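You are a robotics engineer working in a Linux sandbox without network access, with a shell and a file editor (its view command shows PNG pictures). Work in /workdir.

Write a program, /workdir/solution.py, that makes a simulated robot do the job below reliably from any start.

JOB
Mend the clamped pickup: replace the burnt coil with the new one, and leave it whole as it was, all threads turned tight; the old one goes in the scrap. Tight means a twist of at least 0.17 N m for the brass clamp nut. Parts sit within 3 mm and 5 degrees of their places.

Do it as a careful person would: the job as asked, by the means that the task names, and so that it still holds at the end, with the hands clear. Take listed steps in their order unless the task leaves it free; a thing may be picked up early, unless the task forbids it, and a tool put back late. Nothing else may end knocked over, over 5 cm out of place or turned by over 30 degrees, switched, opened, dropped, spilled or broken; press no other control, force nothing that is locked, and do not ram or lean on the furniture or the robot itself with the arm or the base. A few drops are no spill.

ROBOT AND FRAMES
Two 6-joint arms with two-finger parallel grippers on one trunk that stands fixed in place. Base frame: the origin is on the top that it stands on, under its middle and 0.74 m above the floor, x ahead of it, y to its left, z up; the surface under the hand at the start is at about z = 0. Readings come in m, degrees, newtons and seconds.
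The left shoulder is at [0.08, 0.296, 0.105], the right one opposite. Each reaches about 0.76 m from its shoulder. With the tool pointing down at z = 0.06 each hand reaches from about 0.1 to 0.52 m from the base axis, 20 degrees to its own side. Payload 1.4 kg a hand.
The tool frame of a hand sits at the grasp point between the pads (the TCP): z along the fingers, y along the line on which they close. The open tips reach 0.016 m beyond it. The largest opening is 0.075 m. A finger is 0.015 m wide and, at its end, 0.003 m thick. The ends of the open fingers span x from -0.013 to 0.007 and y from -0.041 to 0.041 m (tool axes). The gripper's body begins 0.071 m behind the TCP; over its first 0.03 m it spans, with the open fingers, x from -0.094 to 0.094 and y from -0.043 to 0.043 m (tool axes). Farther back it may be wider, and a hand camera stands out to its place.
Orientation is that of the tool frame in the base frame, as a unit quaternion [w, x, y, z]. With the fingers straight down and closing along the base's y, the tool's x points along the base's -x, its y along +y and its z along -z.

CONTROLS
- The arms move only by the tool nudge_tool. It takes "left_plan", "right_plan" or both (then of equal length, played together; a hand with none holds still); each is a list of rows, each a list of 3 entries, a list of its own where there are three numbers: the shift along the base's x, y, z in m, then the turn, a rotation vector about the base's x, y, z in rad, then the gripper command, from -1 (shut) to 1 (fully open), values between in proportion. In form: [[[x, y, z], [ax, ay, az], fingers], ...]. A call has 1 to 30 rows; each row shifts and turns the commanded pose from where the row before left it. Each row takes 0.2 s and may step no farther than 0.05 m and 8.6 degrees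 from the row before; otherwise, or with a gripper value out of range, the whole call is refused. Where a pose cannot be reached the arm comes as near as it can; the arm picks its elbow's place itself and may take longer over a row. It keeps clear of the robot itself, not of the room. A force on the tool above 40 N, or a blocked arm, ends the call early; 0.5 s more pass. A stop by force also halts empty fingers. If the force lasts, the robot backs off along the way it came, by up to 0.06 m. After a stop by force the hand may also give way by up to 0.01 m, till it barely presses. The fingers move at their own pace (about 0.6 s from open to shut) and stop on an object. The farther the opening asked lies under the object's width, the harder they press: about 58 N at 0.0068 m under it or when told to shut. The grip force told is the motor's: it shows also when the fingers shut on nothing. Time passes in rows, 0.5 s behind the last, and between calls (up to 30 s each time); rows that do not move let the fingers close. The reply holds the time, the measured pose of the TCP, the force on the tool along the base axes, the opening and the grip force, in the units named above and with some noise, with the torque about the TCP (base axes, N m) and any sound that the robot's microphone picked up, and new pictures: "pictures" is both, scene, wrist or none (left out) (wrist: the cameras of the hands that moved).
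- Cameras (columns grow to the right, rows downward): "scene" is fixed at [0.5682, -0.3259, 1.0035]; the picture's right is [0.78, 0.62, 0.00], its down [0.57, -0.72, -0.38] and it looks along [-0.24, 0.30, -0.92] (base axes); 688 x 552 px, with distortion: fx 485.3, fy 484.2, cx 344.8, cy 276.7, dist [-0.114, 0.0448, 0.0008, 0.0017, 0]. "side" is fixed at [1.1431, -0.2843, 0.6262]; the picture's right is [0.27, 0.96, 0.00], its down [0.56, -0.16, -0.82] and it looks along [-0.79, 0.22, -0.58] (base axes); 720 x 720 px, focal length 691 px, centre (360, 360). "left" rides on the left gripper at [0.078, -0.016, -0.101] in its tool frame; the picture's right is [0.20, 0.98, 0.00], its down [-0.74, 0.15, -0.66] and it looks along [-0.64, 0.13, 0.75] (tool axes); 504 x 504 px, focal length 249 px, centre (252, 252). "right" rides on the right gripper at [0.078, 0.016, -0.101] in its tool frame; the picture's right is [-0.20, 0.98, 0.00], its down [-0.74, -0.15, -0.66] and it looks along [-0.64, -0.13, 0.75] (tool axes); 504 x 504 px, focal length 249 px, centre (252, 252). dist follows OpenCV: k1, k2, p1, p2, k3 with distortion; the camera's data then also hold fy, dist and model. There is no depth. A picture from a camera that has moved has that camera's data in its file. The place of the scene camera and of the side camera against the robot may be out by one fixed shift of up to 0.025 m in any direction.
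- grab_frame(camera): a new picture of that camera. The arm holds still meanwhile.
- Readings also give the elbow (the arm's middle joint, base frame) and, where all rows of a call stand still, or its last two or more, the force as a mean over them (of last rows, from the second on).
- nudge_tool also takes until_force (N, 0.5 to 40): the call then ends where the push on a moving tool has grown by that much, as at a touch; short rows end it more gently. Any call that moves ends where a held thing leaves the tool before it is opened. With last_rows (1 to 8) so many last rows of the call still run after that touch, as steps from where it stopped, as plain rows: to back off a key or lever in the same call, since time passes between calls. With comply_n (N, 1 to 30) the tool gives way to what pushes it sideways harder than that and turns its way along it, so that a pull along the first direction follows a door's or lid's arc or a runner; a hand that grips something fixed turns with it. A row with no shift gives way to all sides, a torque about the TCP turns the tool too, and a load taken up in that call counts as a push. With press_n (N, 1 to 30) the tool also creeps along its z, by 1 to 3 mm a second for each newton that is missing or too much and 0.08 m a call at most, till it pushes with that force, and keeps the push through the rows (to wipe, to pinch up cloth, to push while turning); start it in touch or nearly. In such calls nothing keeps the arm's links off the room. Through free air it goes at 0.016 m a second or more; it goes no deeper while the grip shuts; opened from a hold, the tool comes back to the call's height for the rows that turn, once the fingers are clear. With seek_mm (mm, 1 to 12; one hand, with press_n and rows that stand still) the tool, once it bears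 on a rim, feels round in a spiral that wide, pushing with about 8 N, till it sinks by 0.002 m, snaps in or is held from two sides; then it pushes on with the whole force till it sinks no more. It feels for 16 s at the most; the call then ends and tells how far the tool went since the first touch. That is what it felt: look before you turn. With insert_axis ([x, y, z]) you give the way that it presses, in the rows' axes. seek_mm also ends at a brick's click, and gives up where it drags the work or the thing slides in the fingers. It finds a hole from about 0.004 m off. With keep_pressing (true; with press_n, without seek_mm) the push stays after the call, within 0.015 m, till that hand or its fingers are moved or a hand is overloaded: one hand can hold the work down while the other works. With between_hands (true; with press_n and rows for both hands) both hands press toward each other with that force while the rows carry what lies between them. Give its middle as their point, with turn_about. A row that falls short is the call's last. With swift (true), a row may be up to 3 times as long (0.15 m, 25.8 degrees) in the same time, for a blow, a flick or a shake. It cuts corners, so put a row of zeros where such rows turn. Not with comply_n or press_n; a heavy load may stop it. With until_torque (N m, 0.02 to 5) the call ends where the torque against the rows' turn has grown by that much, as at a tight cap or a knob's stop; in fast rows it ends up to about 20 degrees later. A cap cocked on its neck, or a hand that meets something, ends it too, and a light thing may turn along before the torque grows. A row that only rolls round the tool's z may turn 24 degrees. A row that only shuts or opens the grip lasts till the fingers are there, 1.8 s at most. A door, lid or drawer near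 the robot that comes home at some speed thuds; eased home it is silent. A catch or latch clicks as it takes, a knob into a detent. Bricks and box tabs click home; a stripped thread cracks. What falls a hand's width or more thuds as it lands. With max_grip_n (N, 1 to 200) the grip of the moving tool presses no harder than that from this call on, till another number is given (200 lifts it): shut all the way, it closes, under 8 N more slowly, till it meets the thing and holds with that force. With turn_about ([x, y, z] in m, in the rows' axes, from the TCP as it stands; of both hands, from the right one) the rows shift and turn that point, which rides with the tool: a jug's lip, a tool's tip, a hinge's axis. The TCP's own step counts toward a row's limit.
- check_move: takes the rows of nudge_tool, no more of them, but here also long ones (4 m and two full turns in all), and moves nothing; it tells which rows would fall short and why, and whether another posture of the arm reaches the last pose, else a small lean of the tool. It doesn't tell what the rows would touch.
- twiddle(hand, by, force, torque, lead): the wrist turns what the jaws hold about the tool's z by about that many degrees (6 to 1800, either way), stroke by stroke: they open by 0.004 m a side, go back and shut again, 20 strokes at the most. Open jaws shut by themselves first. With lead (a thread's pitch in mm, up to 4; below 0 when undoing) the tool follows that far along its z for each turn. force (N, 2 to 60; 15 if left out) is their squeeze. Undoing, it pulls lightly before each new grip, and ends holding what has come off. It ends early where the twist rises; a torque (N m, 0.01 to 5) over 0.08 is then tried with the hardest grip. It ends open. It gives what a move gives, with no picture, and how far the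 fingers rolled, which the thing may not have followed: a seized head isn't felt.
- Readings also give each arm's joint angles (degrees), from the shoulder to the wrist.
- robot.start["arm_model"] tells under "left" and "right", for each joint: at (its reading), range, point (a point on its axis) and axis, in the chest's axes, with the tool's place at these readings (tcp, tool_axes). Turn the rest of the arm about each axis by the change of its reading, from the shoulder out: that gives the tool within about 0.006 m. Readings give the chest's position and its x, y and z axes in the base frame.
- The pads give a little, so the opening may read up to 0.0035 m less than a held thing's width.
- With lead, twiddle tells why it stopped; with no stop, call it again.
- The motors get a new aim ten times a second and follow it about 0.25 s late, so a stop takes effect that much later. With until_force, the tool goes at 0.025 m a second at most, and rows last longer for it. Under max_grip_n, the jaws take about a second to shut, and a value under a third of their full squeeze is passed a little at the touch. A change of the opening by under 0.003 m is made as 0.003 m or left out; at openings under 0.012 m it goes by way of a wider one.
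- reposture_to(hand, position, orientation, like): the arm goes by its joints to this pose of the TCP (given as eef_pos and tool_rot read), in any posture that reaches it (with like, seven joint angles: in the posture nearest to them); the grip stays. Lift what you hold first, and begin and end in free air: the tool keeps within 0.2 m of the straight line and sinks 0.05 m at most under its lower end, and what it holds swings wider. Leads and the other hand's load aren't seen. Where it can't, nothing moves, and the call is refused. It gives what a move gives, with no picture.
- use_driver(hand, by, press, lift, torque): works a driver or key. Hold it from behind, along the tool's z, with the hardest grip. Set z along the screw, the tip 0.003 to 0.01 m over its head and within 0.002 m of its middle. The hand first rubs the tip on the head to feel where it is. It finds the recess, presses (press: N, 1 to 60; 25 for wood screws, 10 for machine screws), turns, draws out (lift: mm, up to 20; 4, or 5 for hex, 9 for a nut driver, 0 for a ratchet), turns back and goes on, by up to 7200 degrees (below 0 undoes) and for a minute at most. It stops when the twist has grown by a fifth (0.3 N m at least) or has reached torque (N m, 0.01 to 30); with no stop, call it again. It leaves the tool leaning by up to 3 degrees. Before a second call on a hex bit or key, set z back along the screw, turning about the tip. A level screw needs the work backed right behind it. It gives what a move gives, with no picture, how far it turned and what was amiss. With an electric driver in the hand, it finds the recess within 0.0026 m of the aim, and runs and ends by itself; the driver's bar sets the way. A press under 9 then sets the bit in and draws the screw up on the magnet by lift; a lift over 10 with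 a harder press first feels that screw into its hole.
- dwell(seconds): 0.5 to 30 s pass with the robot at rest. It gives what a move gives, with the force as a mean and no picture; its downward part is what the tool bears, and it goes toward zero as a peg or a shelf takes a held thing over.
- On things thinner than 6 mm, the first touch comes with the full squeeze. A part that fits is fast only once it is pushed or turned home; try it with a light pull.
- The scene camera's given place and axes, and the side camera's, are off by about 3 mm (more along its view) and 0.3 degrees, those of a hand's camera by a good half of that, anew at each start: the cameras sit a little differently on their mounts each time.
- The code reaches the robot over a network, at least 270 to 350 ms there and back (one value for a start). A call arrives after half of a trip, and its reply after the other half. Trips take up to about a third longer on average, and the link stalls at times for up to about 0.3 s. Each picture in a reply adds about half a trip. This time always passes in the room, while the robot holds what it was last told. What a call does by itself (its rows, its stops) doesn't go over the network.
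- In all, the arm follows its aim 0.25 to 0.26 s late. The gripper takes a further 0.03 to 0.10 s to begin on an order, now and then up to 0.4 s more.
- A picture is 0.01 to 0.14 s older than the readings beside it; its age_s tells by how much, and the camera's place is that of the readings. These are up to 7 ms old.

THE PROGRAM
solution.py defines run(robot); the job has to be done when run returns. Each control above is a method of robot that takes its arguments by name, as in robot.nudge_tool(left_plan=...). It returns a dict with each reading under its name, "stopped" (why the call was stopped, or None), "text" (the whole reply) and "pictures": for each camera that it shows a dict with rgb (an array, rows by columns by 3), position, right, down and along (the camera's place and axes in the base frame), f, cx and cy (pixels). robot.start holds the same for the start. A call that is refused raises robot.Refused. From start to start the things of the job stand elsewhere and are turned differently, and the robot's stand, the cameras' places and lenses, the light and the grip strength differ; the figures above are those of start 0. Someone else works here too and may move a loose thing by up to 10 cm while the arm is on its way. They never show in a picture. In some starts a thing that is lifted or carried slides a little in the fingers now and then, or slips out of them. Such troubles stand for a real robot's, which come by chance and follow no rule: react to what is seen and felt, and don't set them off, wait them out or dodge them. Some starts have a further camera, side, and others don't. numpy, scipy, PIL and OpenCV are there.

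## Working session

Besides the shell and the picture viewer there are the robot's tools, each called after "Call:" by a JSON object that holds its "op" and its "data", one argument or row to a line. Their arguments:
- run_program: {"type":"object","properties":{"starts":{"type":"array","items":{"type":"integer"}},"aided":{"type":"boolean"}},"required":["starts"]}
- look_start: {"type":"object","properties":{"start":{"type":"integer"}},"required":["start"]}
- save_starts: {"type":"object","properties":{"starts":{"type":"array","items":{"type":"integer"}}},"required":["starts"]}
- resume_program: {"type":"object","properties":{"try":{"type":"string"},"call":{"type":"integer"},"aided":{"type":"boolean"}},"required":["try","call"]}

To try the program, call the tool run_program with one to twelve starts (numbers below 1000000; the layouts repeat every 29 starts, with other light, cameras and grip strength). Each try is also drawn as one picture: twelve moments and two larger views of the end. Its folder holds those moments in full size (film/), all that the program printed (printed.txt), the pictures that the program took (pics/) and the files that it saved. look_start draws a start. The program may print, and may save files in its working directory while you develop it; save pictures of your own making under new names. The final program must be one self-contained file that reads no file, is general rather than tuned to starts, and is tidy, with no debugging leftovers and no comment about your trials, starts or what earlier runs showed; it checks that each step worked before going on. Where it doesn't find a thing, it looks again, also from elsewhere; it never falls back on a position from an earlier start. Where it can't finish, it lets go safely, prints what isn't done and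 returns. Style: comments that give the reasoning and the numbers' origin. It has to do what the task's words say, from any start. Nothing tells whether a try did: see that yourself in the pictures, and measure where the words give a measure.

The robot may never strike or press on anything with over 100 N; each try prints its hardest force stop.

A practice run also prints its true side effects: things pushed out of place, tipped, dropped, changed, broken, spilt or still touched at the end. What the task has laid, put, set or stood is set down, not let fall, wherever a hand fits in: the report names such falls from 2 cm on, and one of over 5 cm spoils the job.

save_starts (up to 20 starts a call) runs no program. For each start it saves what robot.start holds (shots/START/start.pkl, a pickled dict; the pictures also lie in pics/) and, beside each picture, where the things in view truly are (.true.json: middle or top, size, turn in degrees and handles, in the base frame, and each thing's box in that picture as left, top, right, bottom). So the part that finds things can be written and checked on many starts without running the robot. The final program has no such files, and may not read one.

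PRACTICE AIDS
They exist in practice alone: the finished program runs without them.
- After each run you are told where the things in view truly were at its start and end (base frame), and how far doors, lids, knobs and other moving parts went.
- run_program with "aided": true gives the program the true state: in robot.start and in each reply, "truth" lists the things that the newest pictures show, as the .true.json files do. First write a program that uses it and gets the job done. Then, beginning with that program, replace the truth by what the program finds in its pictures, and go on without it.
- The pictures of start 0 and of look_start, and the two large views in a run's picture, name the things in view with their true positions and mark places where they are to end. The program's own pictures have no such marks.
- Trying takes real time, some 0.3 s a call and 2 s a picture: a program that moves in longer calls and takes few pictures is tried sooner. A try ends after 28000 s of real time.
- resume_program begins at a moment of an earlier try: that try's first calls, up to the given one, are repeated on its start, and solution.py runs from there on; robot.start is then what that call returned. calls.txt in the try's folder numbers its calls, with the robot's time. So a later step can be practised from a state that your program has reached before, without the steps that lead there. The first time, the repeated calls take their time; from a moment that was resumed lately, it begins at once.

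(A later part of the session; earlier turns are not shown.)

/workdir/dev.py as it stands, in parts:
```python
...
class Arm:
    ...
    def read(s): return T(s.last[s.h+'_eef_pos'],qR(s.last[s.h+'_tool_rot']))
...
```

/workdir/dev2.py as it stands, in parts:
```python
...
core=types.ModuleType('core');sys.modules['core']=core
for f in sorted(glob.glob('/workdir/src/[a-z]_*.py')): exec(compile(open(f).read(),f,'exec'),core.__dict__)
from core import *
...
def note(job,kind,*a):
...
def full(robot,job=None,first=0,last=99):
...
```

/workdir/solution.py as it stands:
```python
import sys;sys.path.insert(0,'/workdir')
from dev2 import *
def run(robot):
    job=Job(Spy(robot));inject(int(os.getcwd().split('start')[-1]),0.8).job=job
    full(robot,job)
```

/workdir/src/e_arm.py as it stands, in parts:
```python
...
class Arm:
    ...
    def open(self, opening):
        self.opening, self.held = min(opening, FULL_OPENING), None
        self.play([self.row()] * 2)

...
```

```bash
cd /workdir; sed -n 421,813p src/f_job.py
```

```text
        pictures = [(view, sightings[0])]
        for nut in self.nuts:
            low, high = self.roll_range(nut)
            for yaw in (low, (low + high) / 2, high):
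                arm.travel(self.over_nut(nut, yaw, 0.022), 0.09)
                view = arm.look()
                if self.see(arm, view, self.jig, near=False):
                    sightings.append((arm.read_pose, arm.angles, inv(arm.pose) @ self.jig.pose))
                    pictures.append((view, sightings[-1]))
                    self.jig.pose = arm.calibrate(sightings)
        if len(sightings) < 4:
            raise Mishap("the jig shows too poorly")
        self.surveyed = arm.calibrated = True
        for view, (read_pose, angles, _) in pictures:
            view.pose = arm.corrected(read_pose, angles, arm.offsets) @ arm.mount
        self.bench_views = [view for view, _ in pictures]
        for part, place in self.fitted.items():
            part.pose = self.jig.pose @ place
        shift = self.jig.pose[:3, 3] - from_afar[:3, 3]
        if norm(shift) < 0.035:
            self.scene_shift += shift

    def over_nut(self, nut, yaw, rise):
        """The tool's pose for holding a nut that is `rise` over its seat, with the tips 3.5 mm up its side."""
        return frame(moved(self.jig.pose, nut.seat[:3, 3])) @ grip_pose(rise + NUT_GRIP, yaw)

    def roll_range(self, nut):
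        """The widest run of tool headings over a nut that the arm's joints, base and mast allow."""
        arm = self.arm
        away = moved(self.jig.pose, nut.seat[:3, 3]) - arm.pivots[0]
        yaws = np.degrees(np.arctan2(away[1], away[0])) + steps(110, 10)
        good = arm.solve([self.over_nut(nut, yaw, 0) for yaw in yaws], 10)[1]
        if good.any() and not arm.is_clear(*(self.over_nut(nut, yaw, 0) for yaw in yaws[good])):
            blocked = [reached and not arm.is_clear(self.over_nut(nut, yaw, 0)) for yaw, reached in zip(yaws, good)]
            good &= np.convolve(blocked, np.ones(3), "same") == 0  # stay a step off where it is blocked
        runs = [run for run in np.split(np.arange(len(yaws)), np.flatnonzero(np.diff(good)) + 1) if good[run[0]]]
        run = max(runs, key=len, default=[])
        if len(run) < 4:
            raise Mishap("there is no room to turn a nut")
        return yaws[run[0]], yaws[run[-1]]

    def rise_of(self, nut):
        return self.fitted[nut][2, 3] - nut.seat[2, 3]

    def sweep(self, nut, start, end, lead=0.0, step=8.0, **options):
        """Roll about the nut's axis, following its thread if `lead` is given; returns whether it was cut short."""
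        yaws = np.linspace(start, end, 2 + int(abs(end - start) / step))
        rise = self.rise_of(nut)
        return self.arm.move(*(self.over_nut(nut, yaw, rise + lead * (yaw - start) / 360) for yaw in yaws[1:]), **options)

    def straddle(self, nut, end):
        """Bring the open fingers down beside a nut at one end of the roll range, which is returned."""
        arm = self.arm
        self.make_way(arm)
        arm.opening = nut.width + PLAY
        for _ in range(4):
            before, yaws = self.jig.pose, self.roll_range(nut)
            arm.travel(self.over_nut(nut, yaws[end], 0.025), 0.09)
            self.see_fitted(arm.look(), nut)
            if abs(moved(self.jig.pose, nut.seat[:3, 3]) - moved(before, nut.seat[:3, 3])).max() < 0.008:
                arm.settle(self.over_nut(nut, yaws[end], self.rise_of(nut)), 0.002)
                return yaws
        raise Mishap("the jig does not hold still in the pictures")

    def grip_nut(self, nut, yaw, force):
        self.arm.settle(self.over_nut(nut, yaw, self.rise_of(nut)), 0.001)
        if abs(self.arm.shut(force) - 0.023) > 0.003:  # 22.3 mm over its flats, 24 mm over its corners
            raise Mishap("the fingers missed the nut")

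    def unscrew(self, nut):
        """Turn a nut left till it is free, and hold it.

        The turns are counted, with one to spare. Pictures give its rise only to within about
        2 mm, but they tell if the fingers have been slipping.
        """
        to_go = max(THREAD_LENGTH - self.rise_of(nut), 0.5 * PITCH) + PITCH
        low, high = self.straddle(nut, 0)
        for _ in range(50):
            self.see_fitted(self.arm.look(), nut)
            to_go = max(to_go, THREAD_LENGTH - self.rise_of(nut) - 2.5 * PITCH)
            self.grip_nut(nut, low, GRIP if self.rise_of(nut) > PITCH else FULL_GRIP)
            if to_go <= 0:
                self.arm.held, self.arm.grasp = nut, inv(grip_pose(NUT_GRIP))
                return
            to_go -= PITCH * (high - low) / 360
            if self.sweep(nut, low, high, PITCH * (to_go > PITCH), bound=True):
                raise Mishap("the nut does not turn")
            self.arm.open(nut.width + PLAY)
            if self.sweep(nut, high, low):
                raise Mishap("the hand was stopped over the nut")
        raise Mishap("the nut does not come off")

    def run_down(self, nut):
        """Turn a nut right till it is about a turn short of the bar; pressed at one end alone, the bar would tip."""
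        low, high = self.straddle(nut, 1)
        to_go, jams = self.rise_of(nut) - PITCH, 0
        for _ in range(50):
            self.see_fitted(self.arm.look(), nut)
            # The thread may catch late, and then the picture knows better than the count.
            to_go = max(to_go, self.rise_of(nut) - 1.7 * PITCH)
            self.note("say", "rise", self.rise_of(nut) * 1000, to_go * 1000)
            if to_go < 0.2 * PITCH:
                return
            end = max(low, high - 360 * to_go / PITCH)
            self.grip_nut(nut, high, GRIP)
            if self.sweep(nut, high, end, PITCH, bound=True, until_torque=0.2):
                end, jams = self.heading(low), jams + 1
                if self.rise_of(nut) < 3 * PITCH:
                    to_go = 0
            to_go -= PITCH * (high - end) / 360
            self.arm.open(nut.width + PLAY)
            if self.sweep(nut, end, high):
                raise Mishap("the hand was stopped over the nut")
            if jams > 4:
                break
        self.take_off(nut)  # a nut that binds is started afresh, not forced
        raise Mishap("the nut does not run down its thread")

    def heading(self, low):
        return low + (yaw_of(self.arm.pose @ DOWN) - low + 45) % 360 - 45

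    def draw_up(self, nut):
        """Give a nut up to a third of a turn; returns whether it got tight."""
        low, high = self.straddle(nut, 1)
        low = max(low, high - 112)
        self.note("say", "rise", self.rise_of(nut) * 1000)
        self.grip_nut(nut, high, FULL_GRIP)
        tight = False
        # The robot's stop on torque lets go of the twist, so the rest is wound up step by step and read.
        if self.sweep(nut, high, low, PITCH, 4, bound=True, until_torque=0.15):
            for yaw in np.arange(self.heading(low), low, -3):
                self.sweep(nut, yaw, yaw - 3, bound=True)
                tight = self.arm.reading("wrist_torque")[2] > TIGHT - 0.05 and self.twist() > TIGHT
                if tight:
                    break
        self.arm.open(nut.width + PLAY)
        self.arm.move(lifted(self.arm.pose, 0.025))
        return tight

    def tighten(self):
        """Draw the nuts up in turn, till one after the other has been found tight."""
        found_tight = 0
        for visit in range(50):
            found_tight = found_tight + 1 if self.draw_up(self.nuts[visit % 2]) else 0
            if found_tight == 3:
                break
        if found_tight < 3 or max(map(self.rise_of, self.nuts)) > 3.5 * PITCH:
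            raise Mishap("the nuts are not tight on the bar")

    def twist(self):
        """The torque against a right-hand turn, as the mean of a few noisy readings."""
        torques = []
        for _ in range(3):
            self.arm.play([self.arm.row()])
            torques.append(self.arm.reading("wrist_torque")[2])
        return np.mean(torques)

    def take_off(self, part):
        if part not in self.fitted:  # it was dropped, and has only to be out of the way
            if part.pose is None:
                self.find(part)
            if not self.jig.lies_under(part.pose, 0.02):
                return
            self.fetch(self.arm, part)
        elif part.round:
            self.unscrew(part)
            self.lift(self.arm)
        else:
            self.take(self.arm, part)
        self.park(self.arm, self.arm)

    def line_up(self, part, seat, height, within):
        """Hold the part `height` over its seat, judged by pictures that show both it and the jig."""
        arm = self.arm
        for _ in range(6):
            arm.settle(self.jig.pose @ lifted(seat, height) @ inv(arm.grasp), within / 2)
            error = self.misplacement(part, seat)
            if np.hypot(*error[:2]) + abs(error[5]) * (part.length - part.width) / 2 < within:
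                break

    def misplacement(self, part, seat):
        view = self.arm.look()
        self.see_held(self.arm, view)
        self.see_jig(view)
        error = untwist(inv(self.jig.pose @ seat) @ part.pose)
        self.note("error", error)
        return error

    def bring_over(self, part):
        """Carry the held part over its place on the jig, and return that place."""
        arm = self.arm
        yaws = range(0, 360, 15) if part.round else (0, 180)
        seats = [turned(lifted(part.seat, THREAD_LENGTH * part.round), yaw) for yaw in yaws]
        for _ in range(4):
            goals = [self.jig.pose @ lifted(seat, STUD_TOP + 0.012 - seat[2, 3]) @ inv(arm.grasp) for seat in seats]
            if part.round:  # with the jig lying across the picture, all of it shows
                costs = [abs((inv(self.jig.pose) @ goal)[0, 0]) for goal in goals]
            else:
                costs = np.multiply(yaws, part is not self.coil)
            index = self.choose(arm, goals, costs)
            if index is None:
                raise Mishap(f"the {part.name} cannot be held over the jig")
            arm.travel(goals[index], TRAVEL)
            if norm(self.misplacement(part, seats[index])[:2]) < 0.01:
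                return seats[index]
        raise Mishap("the jig does not hold still in the pictures")

    def slip_on(self, part, seat):
        """Lower the held part onto its seat. After a miss, aim a little to each side in turn."""
        arm = self.arm
        entry = part.entry - THREAD_LENGTH * part.round
        aims = 0.0008 * np.array([(0, 0), (0, 0), (1, 0), (-1, 0), (0, 1), (0, -1), (2, 0), (-2, 0), (0, 0)])
        for misses, aim in enumerate(aims):
            self.line_up(part, seat @ level(*aim), entry + 0.0045, 0.001 if part is self.cover else 0.0006)
            height = (inv(self.jig.pose @ seat) @ part.pose)[2, 3]
            self.touch_down(arm, lifted(arm.pose, -height), entry, 6 + misses / 2)
            height = self.misplacement(part, seat)[2]
            if height < 0.003:
                return
            arm.move(lifted(arm.pose, entry + 0.0045 - height), stride=0.005)
        raise Mishap(f"the {part.name} does not go on")

    def sits(self, part):
        """Whether a picture shows the part on its seat; a nut may be anywhere on its thread."""
        place = self.see_fitted(self.arm.look(), part)
        if place is None:
            return False
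        x, y, z = place[:3, 3] - part.seat[:3, 3]
        askew = 0 if part.round else max(abs(wrapped(yaw_of(place), 180)), tilt_of(place))
        return np.hypot(x, y) < 0.0027 and z < 0.0027 + THREAD_LENGTH * part.round and askew < 4

    def put_on(self, part):
        if part not in self.fitted:
            self.fetch(self.arm, part)
            seat = self.bring_over(part)
            self.slip_on(part, seat)
            self.let_go(self.arm, 0.02)
            self.fitted[part] = seat
            if not self.sits(part):
                part.astray = True
                raise Mishap(f"the {part.name} does not sit right")
        if part.round:
            self.run_down(part)

    # ------------------------------------------------------------ the scrap tray

    def into_tray(self, arm, grasp, check=True):
        """The tool pose that holds the burnt coil lowest in the tray and its cost, or None.

        A far tray is reached only with the hand slanted outward.
        """
        away = self.tray.pose[:2, 3] - arm.pivots[0, :2]
        bearing = np.degrees(np.arctan2(away[1], away[0])) - yaw_of(self.tray.pose)
        hand = hand_points(self.burnt.width + PLAY)
        goals, costs = [], []
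        for slant, roll, x, y in grid(np.arange(0, 71, 10), steps(120, 15), steps(0.04, 0.01), steps(0.02, 0.01)).reshape(-1, 4):
            tool = frame(axes=Rotation.from_euler("ZYZ", [bearing, -slant, roll], degrees=True).as_matrix()) @ DOWN
            tool = frame([x, y, 0] - (tool @ grasp)[:3, 3]) @ tool
            coil, points = moved(tool @ grasp, self.burnt.corners()), moved(tool, hand)
            inside = np.array([self.tray.length, self.tray.width]) / 2 - 0.003
            spare = (inside - abs(coil[:, :2])).min()
            if spare > 0.008:
                beneath = np.where((inside - abs(points[:, :2])).min(axis=1) > 0.008, TRAY_FLOOR, TRAY_RIM + 0.003)
                height = max(TRAY_FLOOR - coil[:, 2].min(), (beneath - points[:, 2]).max())
                goals.append(self.tray.pose @ lifted(tool, height))
                costs.append(height / 0.01 + slant / 40 - spare / 0.02)
        index = self.choose(arm, goals, costs, 0.06, check) if goals else None
        return None if index is None else (goals[index], costs[index])

    def scrap(self):
        """Lay the burnt coil in the tray, and see that it is there."""
        coil, tray = self.burnt, self.tray
        if tray.pose is None:
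            self.find(tray)
        if coil.pose is None:
            self.find(coil)
        if tray.lies_under(coil.pose, -coil.width / 2):
            return
        plans = [(self.into_tray(arm, inv(grip_pose(0.002)), check=False), arm) for arm in self.arms]
        plans = [(plan[1], arm) for plan, arm in plans if plan]
        if not plans:
            tray.pose = None
            raise Mishap("the scrap tray is out of reach")
        arm = min(plans, key=lambda pair: pair[0])[1]
        self.fetch(arm, coil)
        for look in range(5):
            before, plan = tray.pose, self.into_tray(arm, arm.grasp)
            if plan is None:
                raise Mishap("the scrap tray is out of reach")
            arm.travel(lifted(plan[0], 0.04 if look else 0.06), TRAVEL)
            view = arm.look()
            self.see_held(arm, view)
            if not self.see(arm, view, tray, near=look > 0):
                tray.pose = None
                raise Mishap("the scrap tray is not where it was")
            if look and norm(tray.pose[:3, 3] - before[:3, 3]) < 0.012:
                break
        goal = tray.pose @ inv(before) @ plan[0]
        arm.settle(lifted(goal, 0.025), 0.002)
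        self.touch_down(arm, goal)
        self.let_go(arm, 0.07)
        view = arm.look()
        self.see(arm, view, tray, near=True)
        floor = moved(tray.pose, grid(steps(0.066, 0.003), steps(0.046, 0.003), 0.012).reshape(-1, 3))
        area = np.nansum(view.share(scorched, floor)) * 0.003 ** 2
        self.note("say", "area", area / (coil.length * coil.width))
        if area < 0.3 * coil.length * coil.width:
            coil.pose = None
            raise Mishap("the burnt coil is not in the scrap tray")

    # ------------------------------------------------------------ the whole job

    def clear_hands(self):
        """Let go of what is not being carried, and rise straight up."""
        for arm in self.arms:
            if not arm.held and arm.opening == 0:
                arm.open(max(arm.reading("gripper_width"), NUT[0].size[0]) + PLAY)
            pose = arm.pose
            if pose[2, 3] < TRAVEL - 0.01:
                arm.move(lifted(pose, TRAVEL - pose[2, 3]), stride=0.01)

    def trace(self, part):
        """Look on and around the jig for a part that went astray. Even on its seat it counts as loose."""
        self.fitted.pop(part, None)
        part.pose = None
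        view = self.overlook()
        self.see_jig(view)
        top = max([part.seat[2, 3]] + [other.seat[2, 3] + other.height for other in self.fitted if not other.round])
        for place in (lifted(part.seat, THREAD_LENGTH * part.round), level(z=top + 0.005), level()):
            part.pose = self.jig.pose @ place
            if self.see(self.arm, view, part, near=False):
                break
        else:
            part.pose = None
        part.astray = False

    def recover(self):
        """After a mishap: get the hands free and empty, and make sure of the jig and of what was dropped."""
        self.clear_hands()
        if self.jig.pose is None:
            self.surveyed = False
            self.find(self.jig)
        for arm in self.arms:
            if arm.held:
                self.park(arm, arm)
        self.survey()
        for part in self.parts:
            if part.astray:
                self.trace(part)

    def attempt(self, step, *parts):
        for tries_left in range(5, -1, -1):
            try:
                if tries_left < 5:
                    self.recover()
                return step(*parts)
            except (Mishap, self.robot.Refused) as mishap:
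                self.note("say", "MISHAP", mishap)
                if not tries_left:
                    raise
                print(f"Trying again: {mishap}.")

    def steps(self):
        return [("finding the jig", self.survey),
                *((f"taking off the {part.name}", self.take_off, part) for part in (*self.nuts, self.bar, self.cover, self.burnt)),
                *((f"fitting the {part.name}", self.put_on, part) for part in (self.coil, self.cover, self.bar, *self.nuts)),
                ("tightening the nuts", self.tighten), ("scrapping the burnt coil", self.scrap)]

    def withdraw(self):
        """Empty the hands gently and take them back to where they started."""
        for arm in self.arms:
            with suppress(Mishap, self.robot.Refused):
                self.clear_hands()
                if arm.held:
                    self.park(arm, arm)
            with suppress(Mishap, self.robot.Refused):
                if arm.held:  # there is no better place for it than straight below
                    self.touch_down(arm, lifted(arm.pose, -(arm.pose @ arm.grasp)[2, 3]))
                    self.let_go(arm)
                self.send_home(arm)


def run(robot):
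    job = Job(robot)
    steps = job.steps()
    try:
        while steps:
            job.attempt(*steps[0][1:])
            steps.pop(0)
        print("The pickup is mended, and the burnt coil is in the scrap.")
    except Exception as trouble:  # whatever it was, the hands must not stay where they are
        print(f"Stopped: {trouble}. Not done: {', '.join(step[0] for step in steps)}.")
    job.withdraw()
```

```bash
cd /workdir; cat > build.py <<'E'
import glob,re
text=''.join(open(f).read() for f in sorted(glob.glob('/workdir/src/[a-z]_*.py')))
text=re.sub(r'    def note\(self, \*args\):\n        pass\n\n','',text)
text=re.sub(r'^ *self\.note\(.*\n','',text,flags=re.M)
assert 'note(' not in text
text=re.sub(r'\n{4,}','\n\n\n',text)
compile(text,'solution.py','exec')
open('/workdir/solution.py','w').write(text)
print(len(text.split('\n')),'lines; longest',max(map(len,text.split('\n'))))
E
cp solution.py stub_inject.py
cat > stub_full.py <<'E'
import sys;sys.path.insert(0,'/workdir')
from dev2 import *
def run(robot): full(robot)
E
python3 build.py; cp -r src src_018; ls runs | tail -12; cat lg.sh
```

```text
1501 lines; longest 131
016_start0
016_start1
016_start28
016_start5
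017_start0
017_start21
017_start28
017_start8
018_start12
018_start25
018_start3
018_start7
#!/bin/bash
# lg.sh run from to [pattern]
awk -v a=$2 -v b=$3 '{ if (match($0,/\[[0-9]+\]/)) n=substr($0,RSTART+1,RLENGTH-2)+0; if (n>=a && n<=b) print }' runs/$1/log.txt | grep -E "${4:-.}" | sed -E -e 's/ t=[0-9.]+//' -e 's/ M=\[[^]]*\]//' -e 's/<attempt//; s/<run//' -e 's/stopped in row ([0-9]+) \([a-z ]*\): (the )?(.{14}).*/STOP\1 \3/' -e 's/  +/ /g' | cut -c1-${W:-140}
```

Call:
{"op": "run_program", "data": {
  "starts": [58,46]
}}

```text
start 58: the program ran to its end; ended at 2262 s after 1402 calls; force stops 8, the hardest at 40 N; side effects: pk scrap was pushed out of place; picture: runs/019_start58/film.png
truly, at the start (base frame, m): potting jig middle [0.134, -0.131, 0.033], turned -43.0 degrees; magnet plate middle [0.134, -0.131, 0.028], turned -43.0 degrees; new coil middle [0.553, -0.064, 0.016], turned 44.0 degrees; cream pickup cover middle [0.134, -0.131, 0.034], turned -43.0 degrees; blue clamp bar middle [0.134, -0.131, 0.048], turned -43.0 degrees; brass clamp nut middle [0.089, -0.089, 0.059], turned -43.0 degrees; brass clamp nut middle [0.18, -0.173, 0.059], turned -43.0 degrees; scrap top [0.713, 0.106, 0.004], turned -20.0 degrees; pickup leaflet middle [0.382, 0.344, 0.133], turned -3.0 degrees; coil board middle [0.454, -0.003, 0.005], turned 9.0 degrees; scrap tray middle [0.713, 0.106, 0.013], turned -20.0 degrees
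truly, at the end (base frame, m): potting jig middle [0.136, -0.129, 0.033], turned -43.0 degrees; magnet plate middle [0.137, -0.128, 0.028], turned -43.0 degrees; new coil middle [0.136, -0.129, 0.031], turned 137.0 degrees; cream pickup cover middle [0.137, -0.128, 0.034], turned -43.0 degrees; blue clamp bar middle [0.137, -0.128, 0.047], turned -43.0 degrees; brass clamp nut middle [0.091, -0.087, 0.058], turned 163.0 degrees; brass clamp nut middle [0.182, -0.171, 0.058], turned -30.0 degrees; burnt coil middle [0.437, 0.162, 0.011], turned 24.0 degrees; scrap top [0.432, 0.162, 0.004], turned 24.0 degrees; scrap tray middle [0.432, 0.162, 0.013], turned 24.0 degrees; pickup leaflet middle [0.381, 0.346, 0.133], turned -2.0 degrees; coil board middle [0.33, -0.057, 0.005], turned 38.0 degrees
Trying again: the burnt coil slipped out of the fingers.
Trying again: the burnt coil slipped out of the fingers.
Trying again: the burnt coil slipped out of the fingers.
Trying again: the burnt coil is not where it was.
Trying again: the left hand was stopped on its way.
Trying again: the left hand was stopped on its way.
Trying again: the left hand was stopped on its way.
Trying again: the left hand was stopped on its way.
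Trying again: the scrap tray is not where it was.
The pickup is mended, and the burnt coil is in the scrap.

start 46: the program ran to its end; ended at 1839 s after 912 calls; force stops 0; side effects: none; picture: runs/019_start46/film.png
truly, at the start (base frame, m): potting jig middle [0.266, -0.18, 0.033], turned -23.0 degrees; magnet plate middle [0.266, -0.18, 0.028], turned -23.0 degrees; new coil middle [0.403, -0.053, 0.016], turned 124.0 degrees; cream pickup cover middle [0.266, -0.18, 0.034], turned -23.0 degrees; blue clamp bar middle [0.266, -0.18, 0.048], turned -23.0 degrees; brass clamp nut middle [0.209, -0.155, 0.059], turned -23.0 degrees; brass clamp nut middle [0.323, -0.204, 0.059], turned -23.0 degrees; scrap top [0.78, 0.054, 0.004], turned 0.0 degrees; pickup leaflet middle [0.398, 0.34, 0.133], turned -6.0 degrees; coil board middle [0.528, 0.004, 0.005], turned 1.0 degrees; scrap tray middle [0.78, 0.054, 0.013], turned 0.0 degrees
truly, at the end (base frame, m): potting jig middle [0.268, -0.177, 0.033], turned -24.0 degrees; magnet plate middle [0.267, -0.176, 0.028], turned -24.0 degrees; new coil middle [0.267, -0.177, 0.031], turned 156.0 degrees; cream pickup cover middle [0.268, -0.177, 0.034], turned -25.0 degrees; blue clamp bar middle [0.268, -0.176, 0.047], turned -24.0 degrees; brass clamp nut middle [0.211, -0.151, 0.059], turned 58.0 degrees; brass clamp nut middle [0.324, -0.203, 0.058], turned 18.0 degrees; burnt coil middle [0.754, 0.049, 0.011], turned -99.0 degrees; scrap top [0.78, 0.053, 0.004], turned 0.0 degrees; pickup leaflet middle [0.398, 0.34, 0.133], turned -6.0 degrees; coil board middle [0.528, 0.004, 0.005], turned 1.0 degrees; scrap tray middle [0.78, 0.053, 0.013], turned 0.0 degrees
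Trying again: the right hand met something.
The pickup is mended, and the burnt coil is in the scrap.
```

View /workdir/runs/019_start58/film.png

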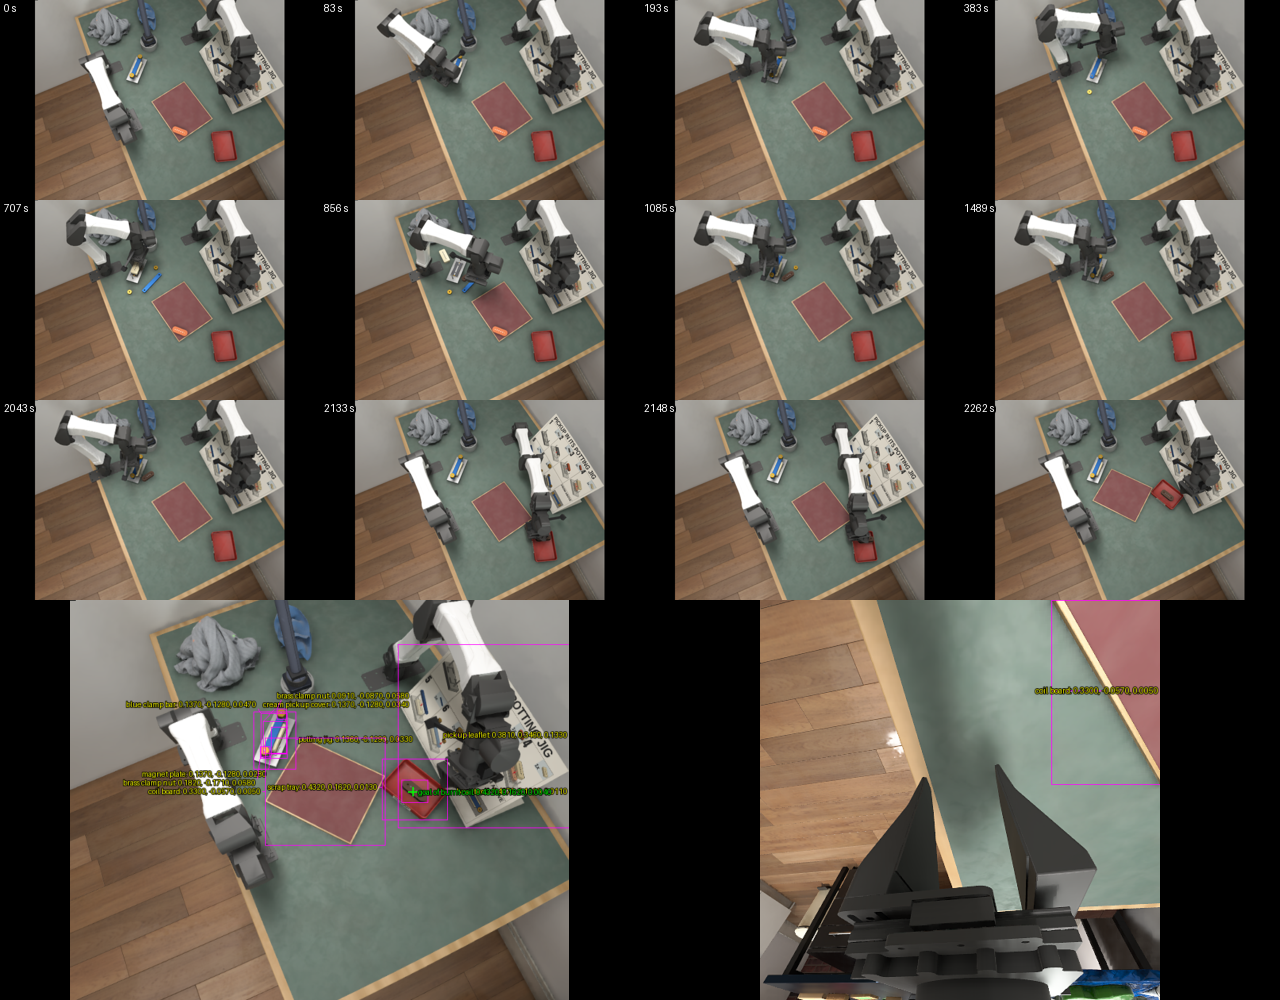

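```bash
cd /workdir/runs/019_start58; ls; ls pics | wc -l; head -c 1500 calls.txt; echo; grep -n -i -E "stop|left the|slip" calls.txt | cut -c1-220 | tail -40
```

```text
calls.txt
film
film.png
pics
printed.txt
solution.py
452
1 0.2 s grab_frame
2 2.5 s check_move
3 6.8 s nudge_tool
4 7.1 s grab_frame
5 8.5 s check_move
6 9.9 s nudge_tool
7 10.4 s grab_frame
8 11.3 s check_move
9 18.1 s nudge_tool
10 19.4 s nudge_tool
11 19.7 s grab_frame
12 24.2 s nudge_tool
13 24.7 s grab_frame
14 29.3 s nudge_tool
15 29.6 s grab_frame
16 31.0 s check_move
17 31.4 s check_move
18 31.7 s check_move
19 32.1 s check_move
20 32.5 s check_move
21 32.8 s check_move
22 33.1 s check_move
23 33.5 s check_move
24 33.9 s check_move
25 34.2 s check_move
26 34.6 s check_move
27 34.9 s check_move
28 35.3 s check_move
29 35.8 s check_move
30 36.1 s check_move
31 36.6 s check_move
32 37.0 s check_move
33 37.4 s check_move
34 37.7 s check_move
35 38.1 s check_move
36 38.4 s check_move
37 38.8 s check_move
38 39.1 s check_move
39 39.5 s check_move
40 46.4 s nudge_tool
41 46.7 s grab_frame
42 50.2 s nudge_tool
43 50.5 s grab_frame
44 54.1 s nudge_tool
45 54.4 s grab_frame
46 55.6 s check_move
47 62.1 s nudge_tool
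48 62.4 s grab_frame
49 64.2 s nudge_tool
50 64.5 s grab_frame
51 66.1 s nudge_tool
52 67.9 s nudge_tool
53 74.6 s nudge_tool
54 76.0 s nudge_tool
55 82.6 s nudge_tool
56 83.0 s grab_frame
57 84.7 s nudge_tool
58 85.9 s nudge_tool
59 87.6 s nudge_tool
60 94.2 s nudge_tool
61 95.7 s nudge_tool
62 102.3 s nudge_tool
63 102.6 s grab_frame
64 104.3 s nudge_tool
65 105.5 s nudge_tool
66 108.0 s nudge_tool
67 114.7 s nudge_tool
68 116.2 s nudge_tool
69 122.9 s nudge_tool
70 123.2 s grab_frame
71 124.8 s nudge_tool
72 127.1 s nud
```

```bash
cd /workdir/runs/019_start58; awk '$2>2040' calls.txt | tr '\n' ';'; echo; ls pics | grep png | tail -32; ls film; cat pics/$(ls pics | grep json | tail -1)
```

```text
1277 2043.1 s nudge_tool;1278 2043.6 s grab_frame;1279 2045.3 s nudge_tool;1280 2046.6 s nudge_tool;1281 2048.2 s nudge_tool;1282 2049.4 s nudge_tool;1283 2050.7 s nudge_tool;1284 2051.8 s nudge_tool;1285 2052.8 s nudge_tool;1286 2053.9 s nudge_tool;1287 2055.2 s nudge_tool;1288 2056.2 s nudge_tool;1289 2057.3 s nudge_tool;1290 2058.3 s nudge_tool;1291 2059.8 s nudge_tool;1292 2061.1 s nudge_tool;1293 2061.5 s grab_frame;1294 2070.1 s nudge_tool;1295 2070.5 s check_move;1296 2075.3 s nudge_tool;1297 2075.7 s grab_frame;1298 2081.7 s nudge_tool;1299 2082.1 s grab_frame;1300 2083.9 s nudge_tool;1301 2085.2 s nudge_tool;1302 2087.7 s nudge_tool;1303 2089.5 s nudge_tool;1304 2089.8 s grab_frame;1305 2090.4 s grab_frame;1306 2091.7 s check_move;1307 2094.2 s nudge_tool;1308 2094.5 s grab_frame;1309 2097.5 s nudge_tool;1310 2099.1 s nudge_tool;1311 2100.7 s nudge_tool;1312 2102.2 s nudge_tool;1313 2103.9 s nudge_tool;1314 2104.2 s grab_frame;1315 2105.0 s check_move;1316 2107.5 s nudge_tool;1317 2107.8 s grab_frame;1318 2109.8 s nudge_tool;1319 2110.2 s grab_frame;1320 2112.0 s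 nudge_tool;1321 2114.2 s nudge_tool;1322 2116.1 s nudge_tool;1323 2116.4 s grab_frame;1324 2117.7 s check_move;1325 2124.6 s nudge_tool;1326 2125.6 s nudge_tool;1327 2125.9 s grab_frame;1328 2127.8 s check_move;1329 2130.2 s nudge_tool;1330 2132.4 s nudge_tool;1331 2132.8 s grab_frame;1332 2134.1 s check_move;1333 2135.8 s nudge_tool;1334 2137.6 s nudge_tool;1335 2137.9 s grab_frame;1336 2139.3 s check_move;1337 2140.8 s nudge_tool;1338 2142.4 s nudge_tool;1339 2142.8 s grab_frame;1340 2144.1 s check_move;1341 2146.2 s nudge_tool;1342 2147.9 s nudge_tool;1343 2148.2 s grab_frame;1344 2149.5 s check_move;1345 2150.6 s nudge_tool;1346 2150.9 s grab_frame;1347 2153.9 s nudge_tool;1348 2160.9 s nudge_tool;1349 2167.7 s nudge_tool;1350 2173.5 s nudge_tool;1351 2179.9 s nudge_tool;1352 2181.3 s nudge_tool;1353 2183.0 s nudge_tool;1354 2183.3 s grab_frame;1355 2185.2 s check_move;1356 2186.9 s nudge_tool;1357 2187.2 s grab_frame;1358 2189.3 s nudge_tool;1359 2189.6 s grab_frame;1360 2191.4 s nudge_tool;1361 2192.6 s nudge_tool;1362 2193.8 s nudge_tool;1363 2195.1 s nudge_tool;1364 2197.6 s nudge_tool;1365 2199.4 s nudge_tool;1366 2199.7 s grab_frame;1367 2200.9 s check_move;1368 2206.8 s nudge_tool;1369 2207.1 s grab_frame;1370 2208.4 s grab_frame;1371 2209.8 s check_move;1372 2215.4 s nudge_tool;1373 2215.7 s grab_frame;1374 2219.3 s nudge_tool;1375 2220.7 s nudge_tool;1376 2222.4 s nudge_tool;1377 2222.8 s grab_frame;1378 2223.5 s grab_frame;1379 2225.8 s check_move;1380 2227.8 s nudge_tool;1381 2228.2 s grab_frame;1382 2230.3 s nudge_tool;1383 2230.6 s grab_frame;1384 2232.3 s nudge_tool;1385 2234.6 s nudge_tool;1386 2236.4 s nudge_tool;1387 2236.7 s grab_frame;1388 2237.9 s check_move;1389 2241.3 s nudge_tool;1390 2241.7 s grab_frame;1391 2243.7 s check_move;1392 2245.5 s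 nudge_tool;1393 2245.9 s grab_frame;1394 2247.6 s nudge_tool;1395 2250.4 s nudge_tool;1396 2252.2 s nudge_tool;1397 2253.8 s nudge_tool;1398 2255.2 s nudge_tool;1399 2257.2 s nudge_tool;1400 2257.6 s grab_frame;1401 2259.6 s nudge_tool;1402 2262.1 s nudge_tool;
693_right.png
699_right.png
707_right.png
710_right.png
712_right.png
716_right.png
719_right.png
721_right.png
724_right.png
727_right.png
753_right.png
755_right.png
762_right.png
769_right.png
775_right.png
782_right.png
788_right.png
795_right.png
801_right.png
807_right.png
814_right.png
820_right.png
826_right.png
834_right.png
841_right.png
845_right.png
878_right.png
887_right.png
919_right.png
929_right.png
961_right.png
972_right.png
00_0s.png
01_83s.png
02_193s.png
03_383s.png
04_707s.png
05_856s.png
06_1085s.png
07_1489s.png
08_2043s.png
09_2133s.png
10_2148s.png
11_2262s.png
{"position": [0.2343, -0.2108, 0.2038], "right": [-0.5692, -0.8193, -0.0697], "down": [-0.624, 0.3752, 0.6854], "along": [-0.5354, 0.4336, -0.7248], "f": 249.3, "cx": 252.0, "cy": 252.0, "age_s": 0.114}
```

```bash
cd /workdir/runs/019_start58; ls pics | grep png | sort -n | tail -32 | tr '\n' ' '; cd /workdir; cat mont.py; for f in $(ls runs/019_start58/pics | grep json | sort -n | tail -24 | head -14); do echo $f $(cat runs/019_start58/pics/$f | cut -c1-170); done
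```

```text
1337_right.png 1352_scene.png 1356_left.png 1358_left.png 1363_left.png 1364_scene.png 1367_left.png 1373_left.png 1376_left.png 1378_left.png 1382_left.png 1386_left.png 1390_scene.png 1394_scene.png 1398_scene.png 1402_scene.png 1405_left.png 1413_left.png 1416_left.png 1418_left.png 1425_left.png 1428_left.png 1429_scene.png 1432_left.png 1436_left.png 1437_scene.png 1440_left.png 1442_left.png 1446_left.png 1449_left.png 1452_left.png 1459_left.png import sys,cv2,numpy as np
def mont(files,out,cols=3,w=None,labels=None):
    ims=[]
    for i,f in enumerate(files):
        im=cv2.imread(f) if isinstance(f,str) else f.copy()
        if w: im=cv2.resize(im,(w,int(im.shape[0]*w/im.shape[1])),interpolation=cv2.INTER_AREA if w<im.shape[1] else cv2.INTER_CUBIC)
        if labels: cv2.putText(im,str(labels[i]),(5,18),0,0.6,(0,255,255),2)
        ims.append(im)
    H=max(i.shape[0] for i in ims);W=max(i.shape[1] for i in ims)
    rows=(len(ims)+cols-1)//cols
    M=np.zeros((rows*H,cols*W,3),np.uint8)
    for k,i in enumerate(ims): M[k//cols*H:k//cols*H+i.shape[0],k%cols*W:k%cols*W+i.shape[1]]=i
    cv2.imwrite(out,M)
if __name__=='__main__':
    mont(sys.argv[4:],sys.argv[1],int(sys.argv[2]),int(sys.argv[3]),[f.split('/')[-1] for f in sys.argv[4:]])
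1376_left.json {"position": [0.1127, 0.0655, 0.1738], "right": [0.902, 0.431, -0.0204], "down": [0.3198, -0.636, 0.7023], "along": [0.2897, -0.6401, -0.7116], "f": 249.3, "cx": 252.0, "
1378_left.json {"position": [0.1121, 0.0637, 0.139], "right": [0.8988, 0.4384, -0.0055], "down": [0.318, -0.6432, 0.6965], "along": [0.3018, -0.6277, -0.7176], "f": 249.3, "cx": 252.0,
1382_left.json {"position": [0.1119, 0.0633, 0.1306], "right": [0.8993, 0.4374, -0.0014], "down": [0.3168, -0.6489, 0.6917], "along": [0.3017, -0.6225, -0.7222], "f": 249.3, "cx": 252.0
1386_left.json {"position": [0.6342, 0.211, 0.1594], "right": [0.7892, -0.0165, 0.6139], "down": [-0.4883, -0.623, 0.611], "along": [0.3724, -0.782, -0.4998], "f": 249.3, "cx": 252.0, "
1390_scene.json {"position": [0.6632, -0.2281, 1.0045], "right": [0.4093, 0.9124, 0.0], "down": [0.8623, -0.3868, -0.3269], "along": [-0.2983, 0.1338, -0.945], "f": 526.7, "cx": 344.8, "
1394_scene.json {"position": [0.6632, -0.2281, 1.0045], "right": [0.4093, 0.9124, 0.0], "down": [0.8623, -0.3868, -0.3269], "along": [-0.2983, 0.1338, -0.945], "f": 526.7, "cx": 344.8, "
1398_scene.json {"position": [0.6632, -0.2281, 1.0045], "right": [0.4093, 0.9124, 0.0], "down": [0.8623, -0.3868, -0.3269], "along": [-0.2983, 0.1338, -0.945], "f": 526.7, "cx": 344.8, "
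1402_scene.json {"position": [0.6632, -0.2281, 1.0045], "right": [0.4093, 0.9124, 0.0], "down": [0.8623, -0.3868, -0.3269], "along": [-0.2983, 0.1338, -0.945], "f": 526.7, "cx": 344.8, "
1405_left.json {"position": [0.6348, 0.2042, 0.1584], "right": [0.7657, -0.097, 0.6359], "down": [-0.4909, -0.7269, 0.4803], "along": [0.4156, -0.6799, -0.6041], "f": 249.3, "cx": 252.0
1413_left.json {"position": [0.3454, 0.1954, 0.1746], "right": [0.9403, 0.1832, 0.2869], "down": [-0.0175, -0.8156, 0.5783], "along": [0.3399, -0.5488, -0.7637], "f": 249.3, "cx": 252.0
1416_left.json {"position": [0.3541, 0.2093, 0.1783], "right": [0.9448, 0.1884, 0.2682], "down": [-0.0336, -0.7585, 0.6508], "along": [0.326, -0.6238, -0.7103], "f": 249.3, "cx": 252.0,
1418_left.json {"position": [0.3602, 0.2131, 0.1399], "right": [0.952, 0.1983, 0.2331], "down": [-0.0145, -0.7315, 0.6816], "along": [0.3057, -0.6523, -0.6935], "f": 249.3, "cx": 252.0,
1425_left.json {"position": [0.3697, 0.2185, 0.1325], "right": [0.9822, 0.1867, 0.021], "down": [0.1197, -0.7082, 0.6958], "along": [0.1449, -0.6808, -0.718], "f": 249.3, "cx": 252.0, "
1428_left.json {"position": [0.6164, 0.0431, 0.1922], "right": [-0.6567, -0.0098, -0.7541], "down": [-0.3614, 0.8818, 0.3031], "along": [0.6621, 0.4715, -0.5826], "f": 249.3, "cx": 252.
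```

```bash
cd /workdir; P=runs/019_start58/pics; python3 mont.py v/a.png 4 380 $P/1386_left.png $P/1390_scene.png $P/1394_scene.png $P/1398_scene.png $P/1402_scene.png $P/1405_left.png $P/1413_left.png $P/1428_left.png $P/1429_scene.png $P/1432_left.png $P/1436_left.png $P/1437_scene.png
```

```text
(no output)
```

View /workdir/v/a.png

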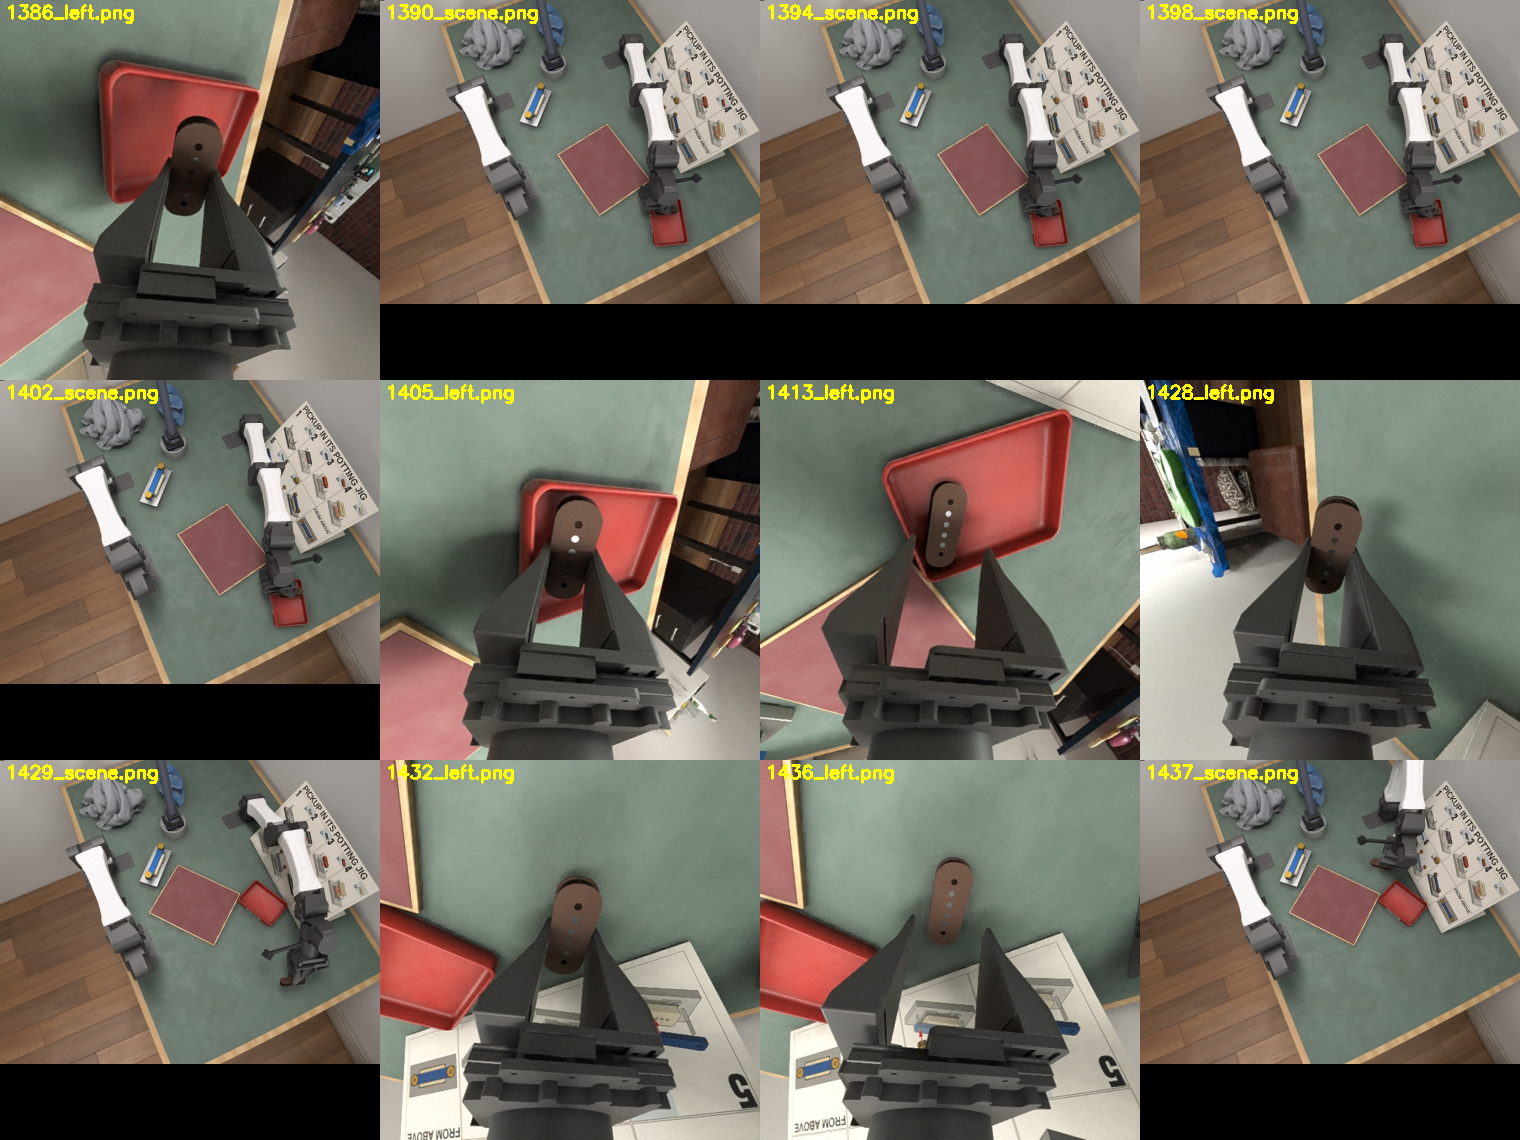

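```bash
cd /workdir; cp solution.py sol_019.py; cat > solution.py <<'E'
def run(robot):
    print(robot.start['text'])
E
```

```text
(no output)
```

Call:
{"op": "resume_program", "data": {
  "try": "runs/019_start58",
  "call": 1329
}}

```text
start 58: the program ran to its end; ended at 2130 s after 0 calls; force stops 1, the hardest at 40 N; side effects: pk burnt is still touched; picture: runs/020_start58/film.png
truly, at the start (base frame, m): potting jig middle [0.134, -0.131, 0.033], turned -43.0 degrees; magnet plate middle [0.134, -0.131, 0.028], turned -43.0 degrees; new coil middle [0.553, -0.064, 0.016], turned 44.0 degrees; cream pickup cover middle [0.134, -0.131, 0.034], turned -43.0 degrees; blue clamp bar middle [0.134, -0.131, 0.048], turned -43.0 degrees; brass clamp nut middle [0.089, -0.089, 0.059], turned -43.0 degrees; brass clamp nut middle [0.18, -0.173, 0.059], turned -43.0 degrees; scrap top [0.713, 0.106, 0.004], turned -20.0 degrees; pickup leaflet middle [0.382, 0.344, 0.133], turned -3.0 degrees; coil board middle [0.454, -0.003, 0.005], turned 9.0 degrees; scrap tray middle [0.713, 0.106, 0.013], turned -20.0 degrees
truly, at the end (base frame, m): potting jig middle [0.136, -0.129, 0.033], turned -43.0 degrees; magnet plate middle [0.137, -0.128, 0.028], turned -43.0 degrees; new coil middle [0.136, -0.129, 0.031], turned 137.0 degrees; cream pickup cover middle [0.137, -0.128, 0.034], turned -43.0 degrees; blue clamp bar middle [0.137, -0.128, 0.047], turned -43.0 degrees; brass clamp nut middle [0.091, -0.087, 0.058], turned 163.0 degrees; brass clamp nut middle [0.182, -0.171, 0.058], turned -30.0 degrees; burnt coil middle [0.675, 0.122, 0.027], turned -108.0 degrees; scrap top [0.713, 0.106, 0.004], turned -20.0 degrees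; scrap tray middle [0.713, 0.106, 0.013], turned -20.0 degrees; coil board middle [0.454, -0.003, 0.005], turned 9.0 degrees; pickup leaflet middle [0.382, 0.344, 0.133], turned -3.0 degrees
time_s: 2130.2
left_eef_pos: [0.679, 0.1191, 0.044]
left_tool_rot: [0.224, 0.771, 0.568, 0.18]
left_contact_force: [0.4, -0.5, -3.0]
left_wrist_torque: [0.02, 0.05, -0.02]
left_gripper_width: 0.0293
left_finger_force: 38.8
left_joint angles: [21.1, 68.4, 0.0, 25.9, 52.4, 93.4, -87.2]
left_elbow: [0.3081, 0.205, 0.2019]
left hand out of reach, approached as far as the arm can: row 1 (row 1: the arm is stretched; short by 0.004 m and 0.0 degrees)
right_eef_pos: [0.3974, -0.297, 0.1131]
right_tool_rot: [0.003, 0.003, 1.0, 0.004]
right_contact_force: [1.7, -0.2, 1.0]
right_wrist_torque: [0.03, 0.04, 0.01]
right_gripper_width: 0.0467
right_finger_force: 0.0
right_joint angles: [0.2, 24.1, 0.0, 77.9, 77.7, 89.6, 0.6]
right_elbow: [0.188, -0.299, 0.3459]
left joints allow a turn about the tool's z of: [30.0, 0.0]
chest position: [0.0001, 0.0002, 0.105]
chest axes: [[1.0, 0.0, 0.0], [0.0, 1.0, 0.0], [0.0, 0.0, 1.0]]
stops so far: 1, the hardest at 40 N
stopped in row 2 (left hand): the force on the tool passed its limit at 40 N (the readings are from after the stop); the commanded pose is now the measured one
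```

```bash
cd /workdir; cat > solution.py <<'E'
def run(robot):
    print(robot.start['text'])
    print(repr(robot.start['stopped']), [k for k in robot.start if 'eef' not in k])
E
```

```text
(no output)
```

Call:
{"op": "resume_program", "data": {
  "try": "runs/019_start58",
  "call": 1345
}}

```text
start 58: the program ran to its end; ended at 2151 s after 0 calls; force stops 8, the hardest at 40 N; side effects: pk burnt is still touched; pk scrap is still touched; picture: runs/021_start58/film.png
truly, at the start (base frame, m): potting jig middle [0.134, -0.131, 0.033], turned -43.0 degrees; magnet plate middle [0.134, -0.131, 0.028], turned -43.0 degrees; new coil middle [0.553, -0.064, 0.016], turned 44.0 degrees; cream pickup cover middle [0.134, -0.131, 0.034], turned -43.0 degrees; blue clamp bar middle [0.134, -0.131, 0.048], turned -43.0 degrees; brass clamp nut middle [0.089, -0.089, 0.059], turned -43.0 degrees; brass clamp nut middle [0.18, -0.173, 0.059], turned -43.0 degrees; scrap top [0.713, 0.106, 0.004], turned -20.0 degrees; pickup leaflet middle [0.382, 0.344, 0.133], turned -3.0 degrees; coil board middle [0.454, -0.003, 0.005], turned 9.0 degrees; scrap tray middle [0.713, 0.106, 0.013], turned -20.0 degrees
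truly, at the end (base frame, m): potting jig middle [0.136, -0.129, 0.033], turned -43.0 degrees; magnet plate middle [0.137, -0.128, 0.028], turned -43.0 degrees; cream pickup cover middle [0.137, -0.128, 0.034], turned -43.0 degrees; blue clamp bar middle [0.137, -0.128, 0.047], turned -43.0 degrees; brass clamp nut middle [0.091, -0.087, 0.058], turned 163.0 degrees; brass clamp nut middle [0.182, -0.171, 0.058], turned -30.0 degrees; burnt coil middle [0.679, 0.13, 0.029], turned -110.0 degrees; scrap top [0.716, 0.106, 0.004], turned -20.0 degrees; scrap tray middle [0.716, 0.106, 0.013], turned -20.0 degrees; coil board middle [0.454, -0.003, 0.005], turned 9.0 degrees; pickup leaflet middle [0.382, 0.344, 0.133], turned -3.0 degrees
time_s: 2150.6
left_eef_pos: [0.6906, 0.1222, 0.0762]
left_tool_rot: [0.211, 0.763, 0.553, 0.26]
left_contact_force: [-4.5, 1.5, -0.7]
left_wrist_torque: [0.03, -0.08, -0.01]
left_gripper_width: 0.0293
left_finger_force: 34.2
left_joint angles: [22.6, 69.1, 0.0, 21.5, 51.9, 102.2, -89.7]
left_elbow: [0.3061, 0.198, 0.1989]
left hand out of reach, approached as far as the arm can: row 1 (row 1: the arm is stretched; short by 0.01 m and 0.0 degrees)
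right_eef_pos: [0.3959, -0.2972, 0.1119]
right_tool_rot: [0.0, 0.003, 1.0, 0.004]
right_contact_force: [1.3, -0.2, 0.7]
right_wrist_torque: [0.02, 0.03, 0.01]
right_gripper_width: 0.0467
right_finger_force: 0.0
right_joint angles: [0.2, 24.1, 0.0, 78.3, 77.6, 89.6, 0.6]
right_elbow: [0.188, -0.299, 0.3459]
left joints allow a turn about the tool's z of: [20.0, 0.0]
chest position: [0.0001, 0.0002, 0.105]
chest axes: [[1.0, 0.0, 0.0], [0.0, 1.0, 0.0], [0.0, 0.0, 1.0]]
stops so far: 8, the hardest at 40 N
None ['stopped', 'text', 'time_s', 'left_tool_rot', 'left_contact_force', 'left_wrist_torque', 'left_gripper_width', 'left_finger_force', 'left_joint angles', 'left_elbow', 'left hand out of reach, approached as far as the arm can', 'right_tool_rot', 'right_contact_force', 'right_wrist_torque', 'right_gripper_width', 'right_finger_force', 'right_joint angles', 'right_elbow', "left joints allow a turn about the tool's z of", 'chest position', 'chest axes', 'stops so far', 'pictures', 'arm_model']
```

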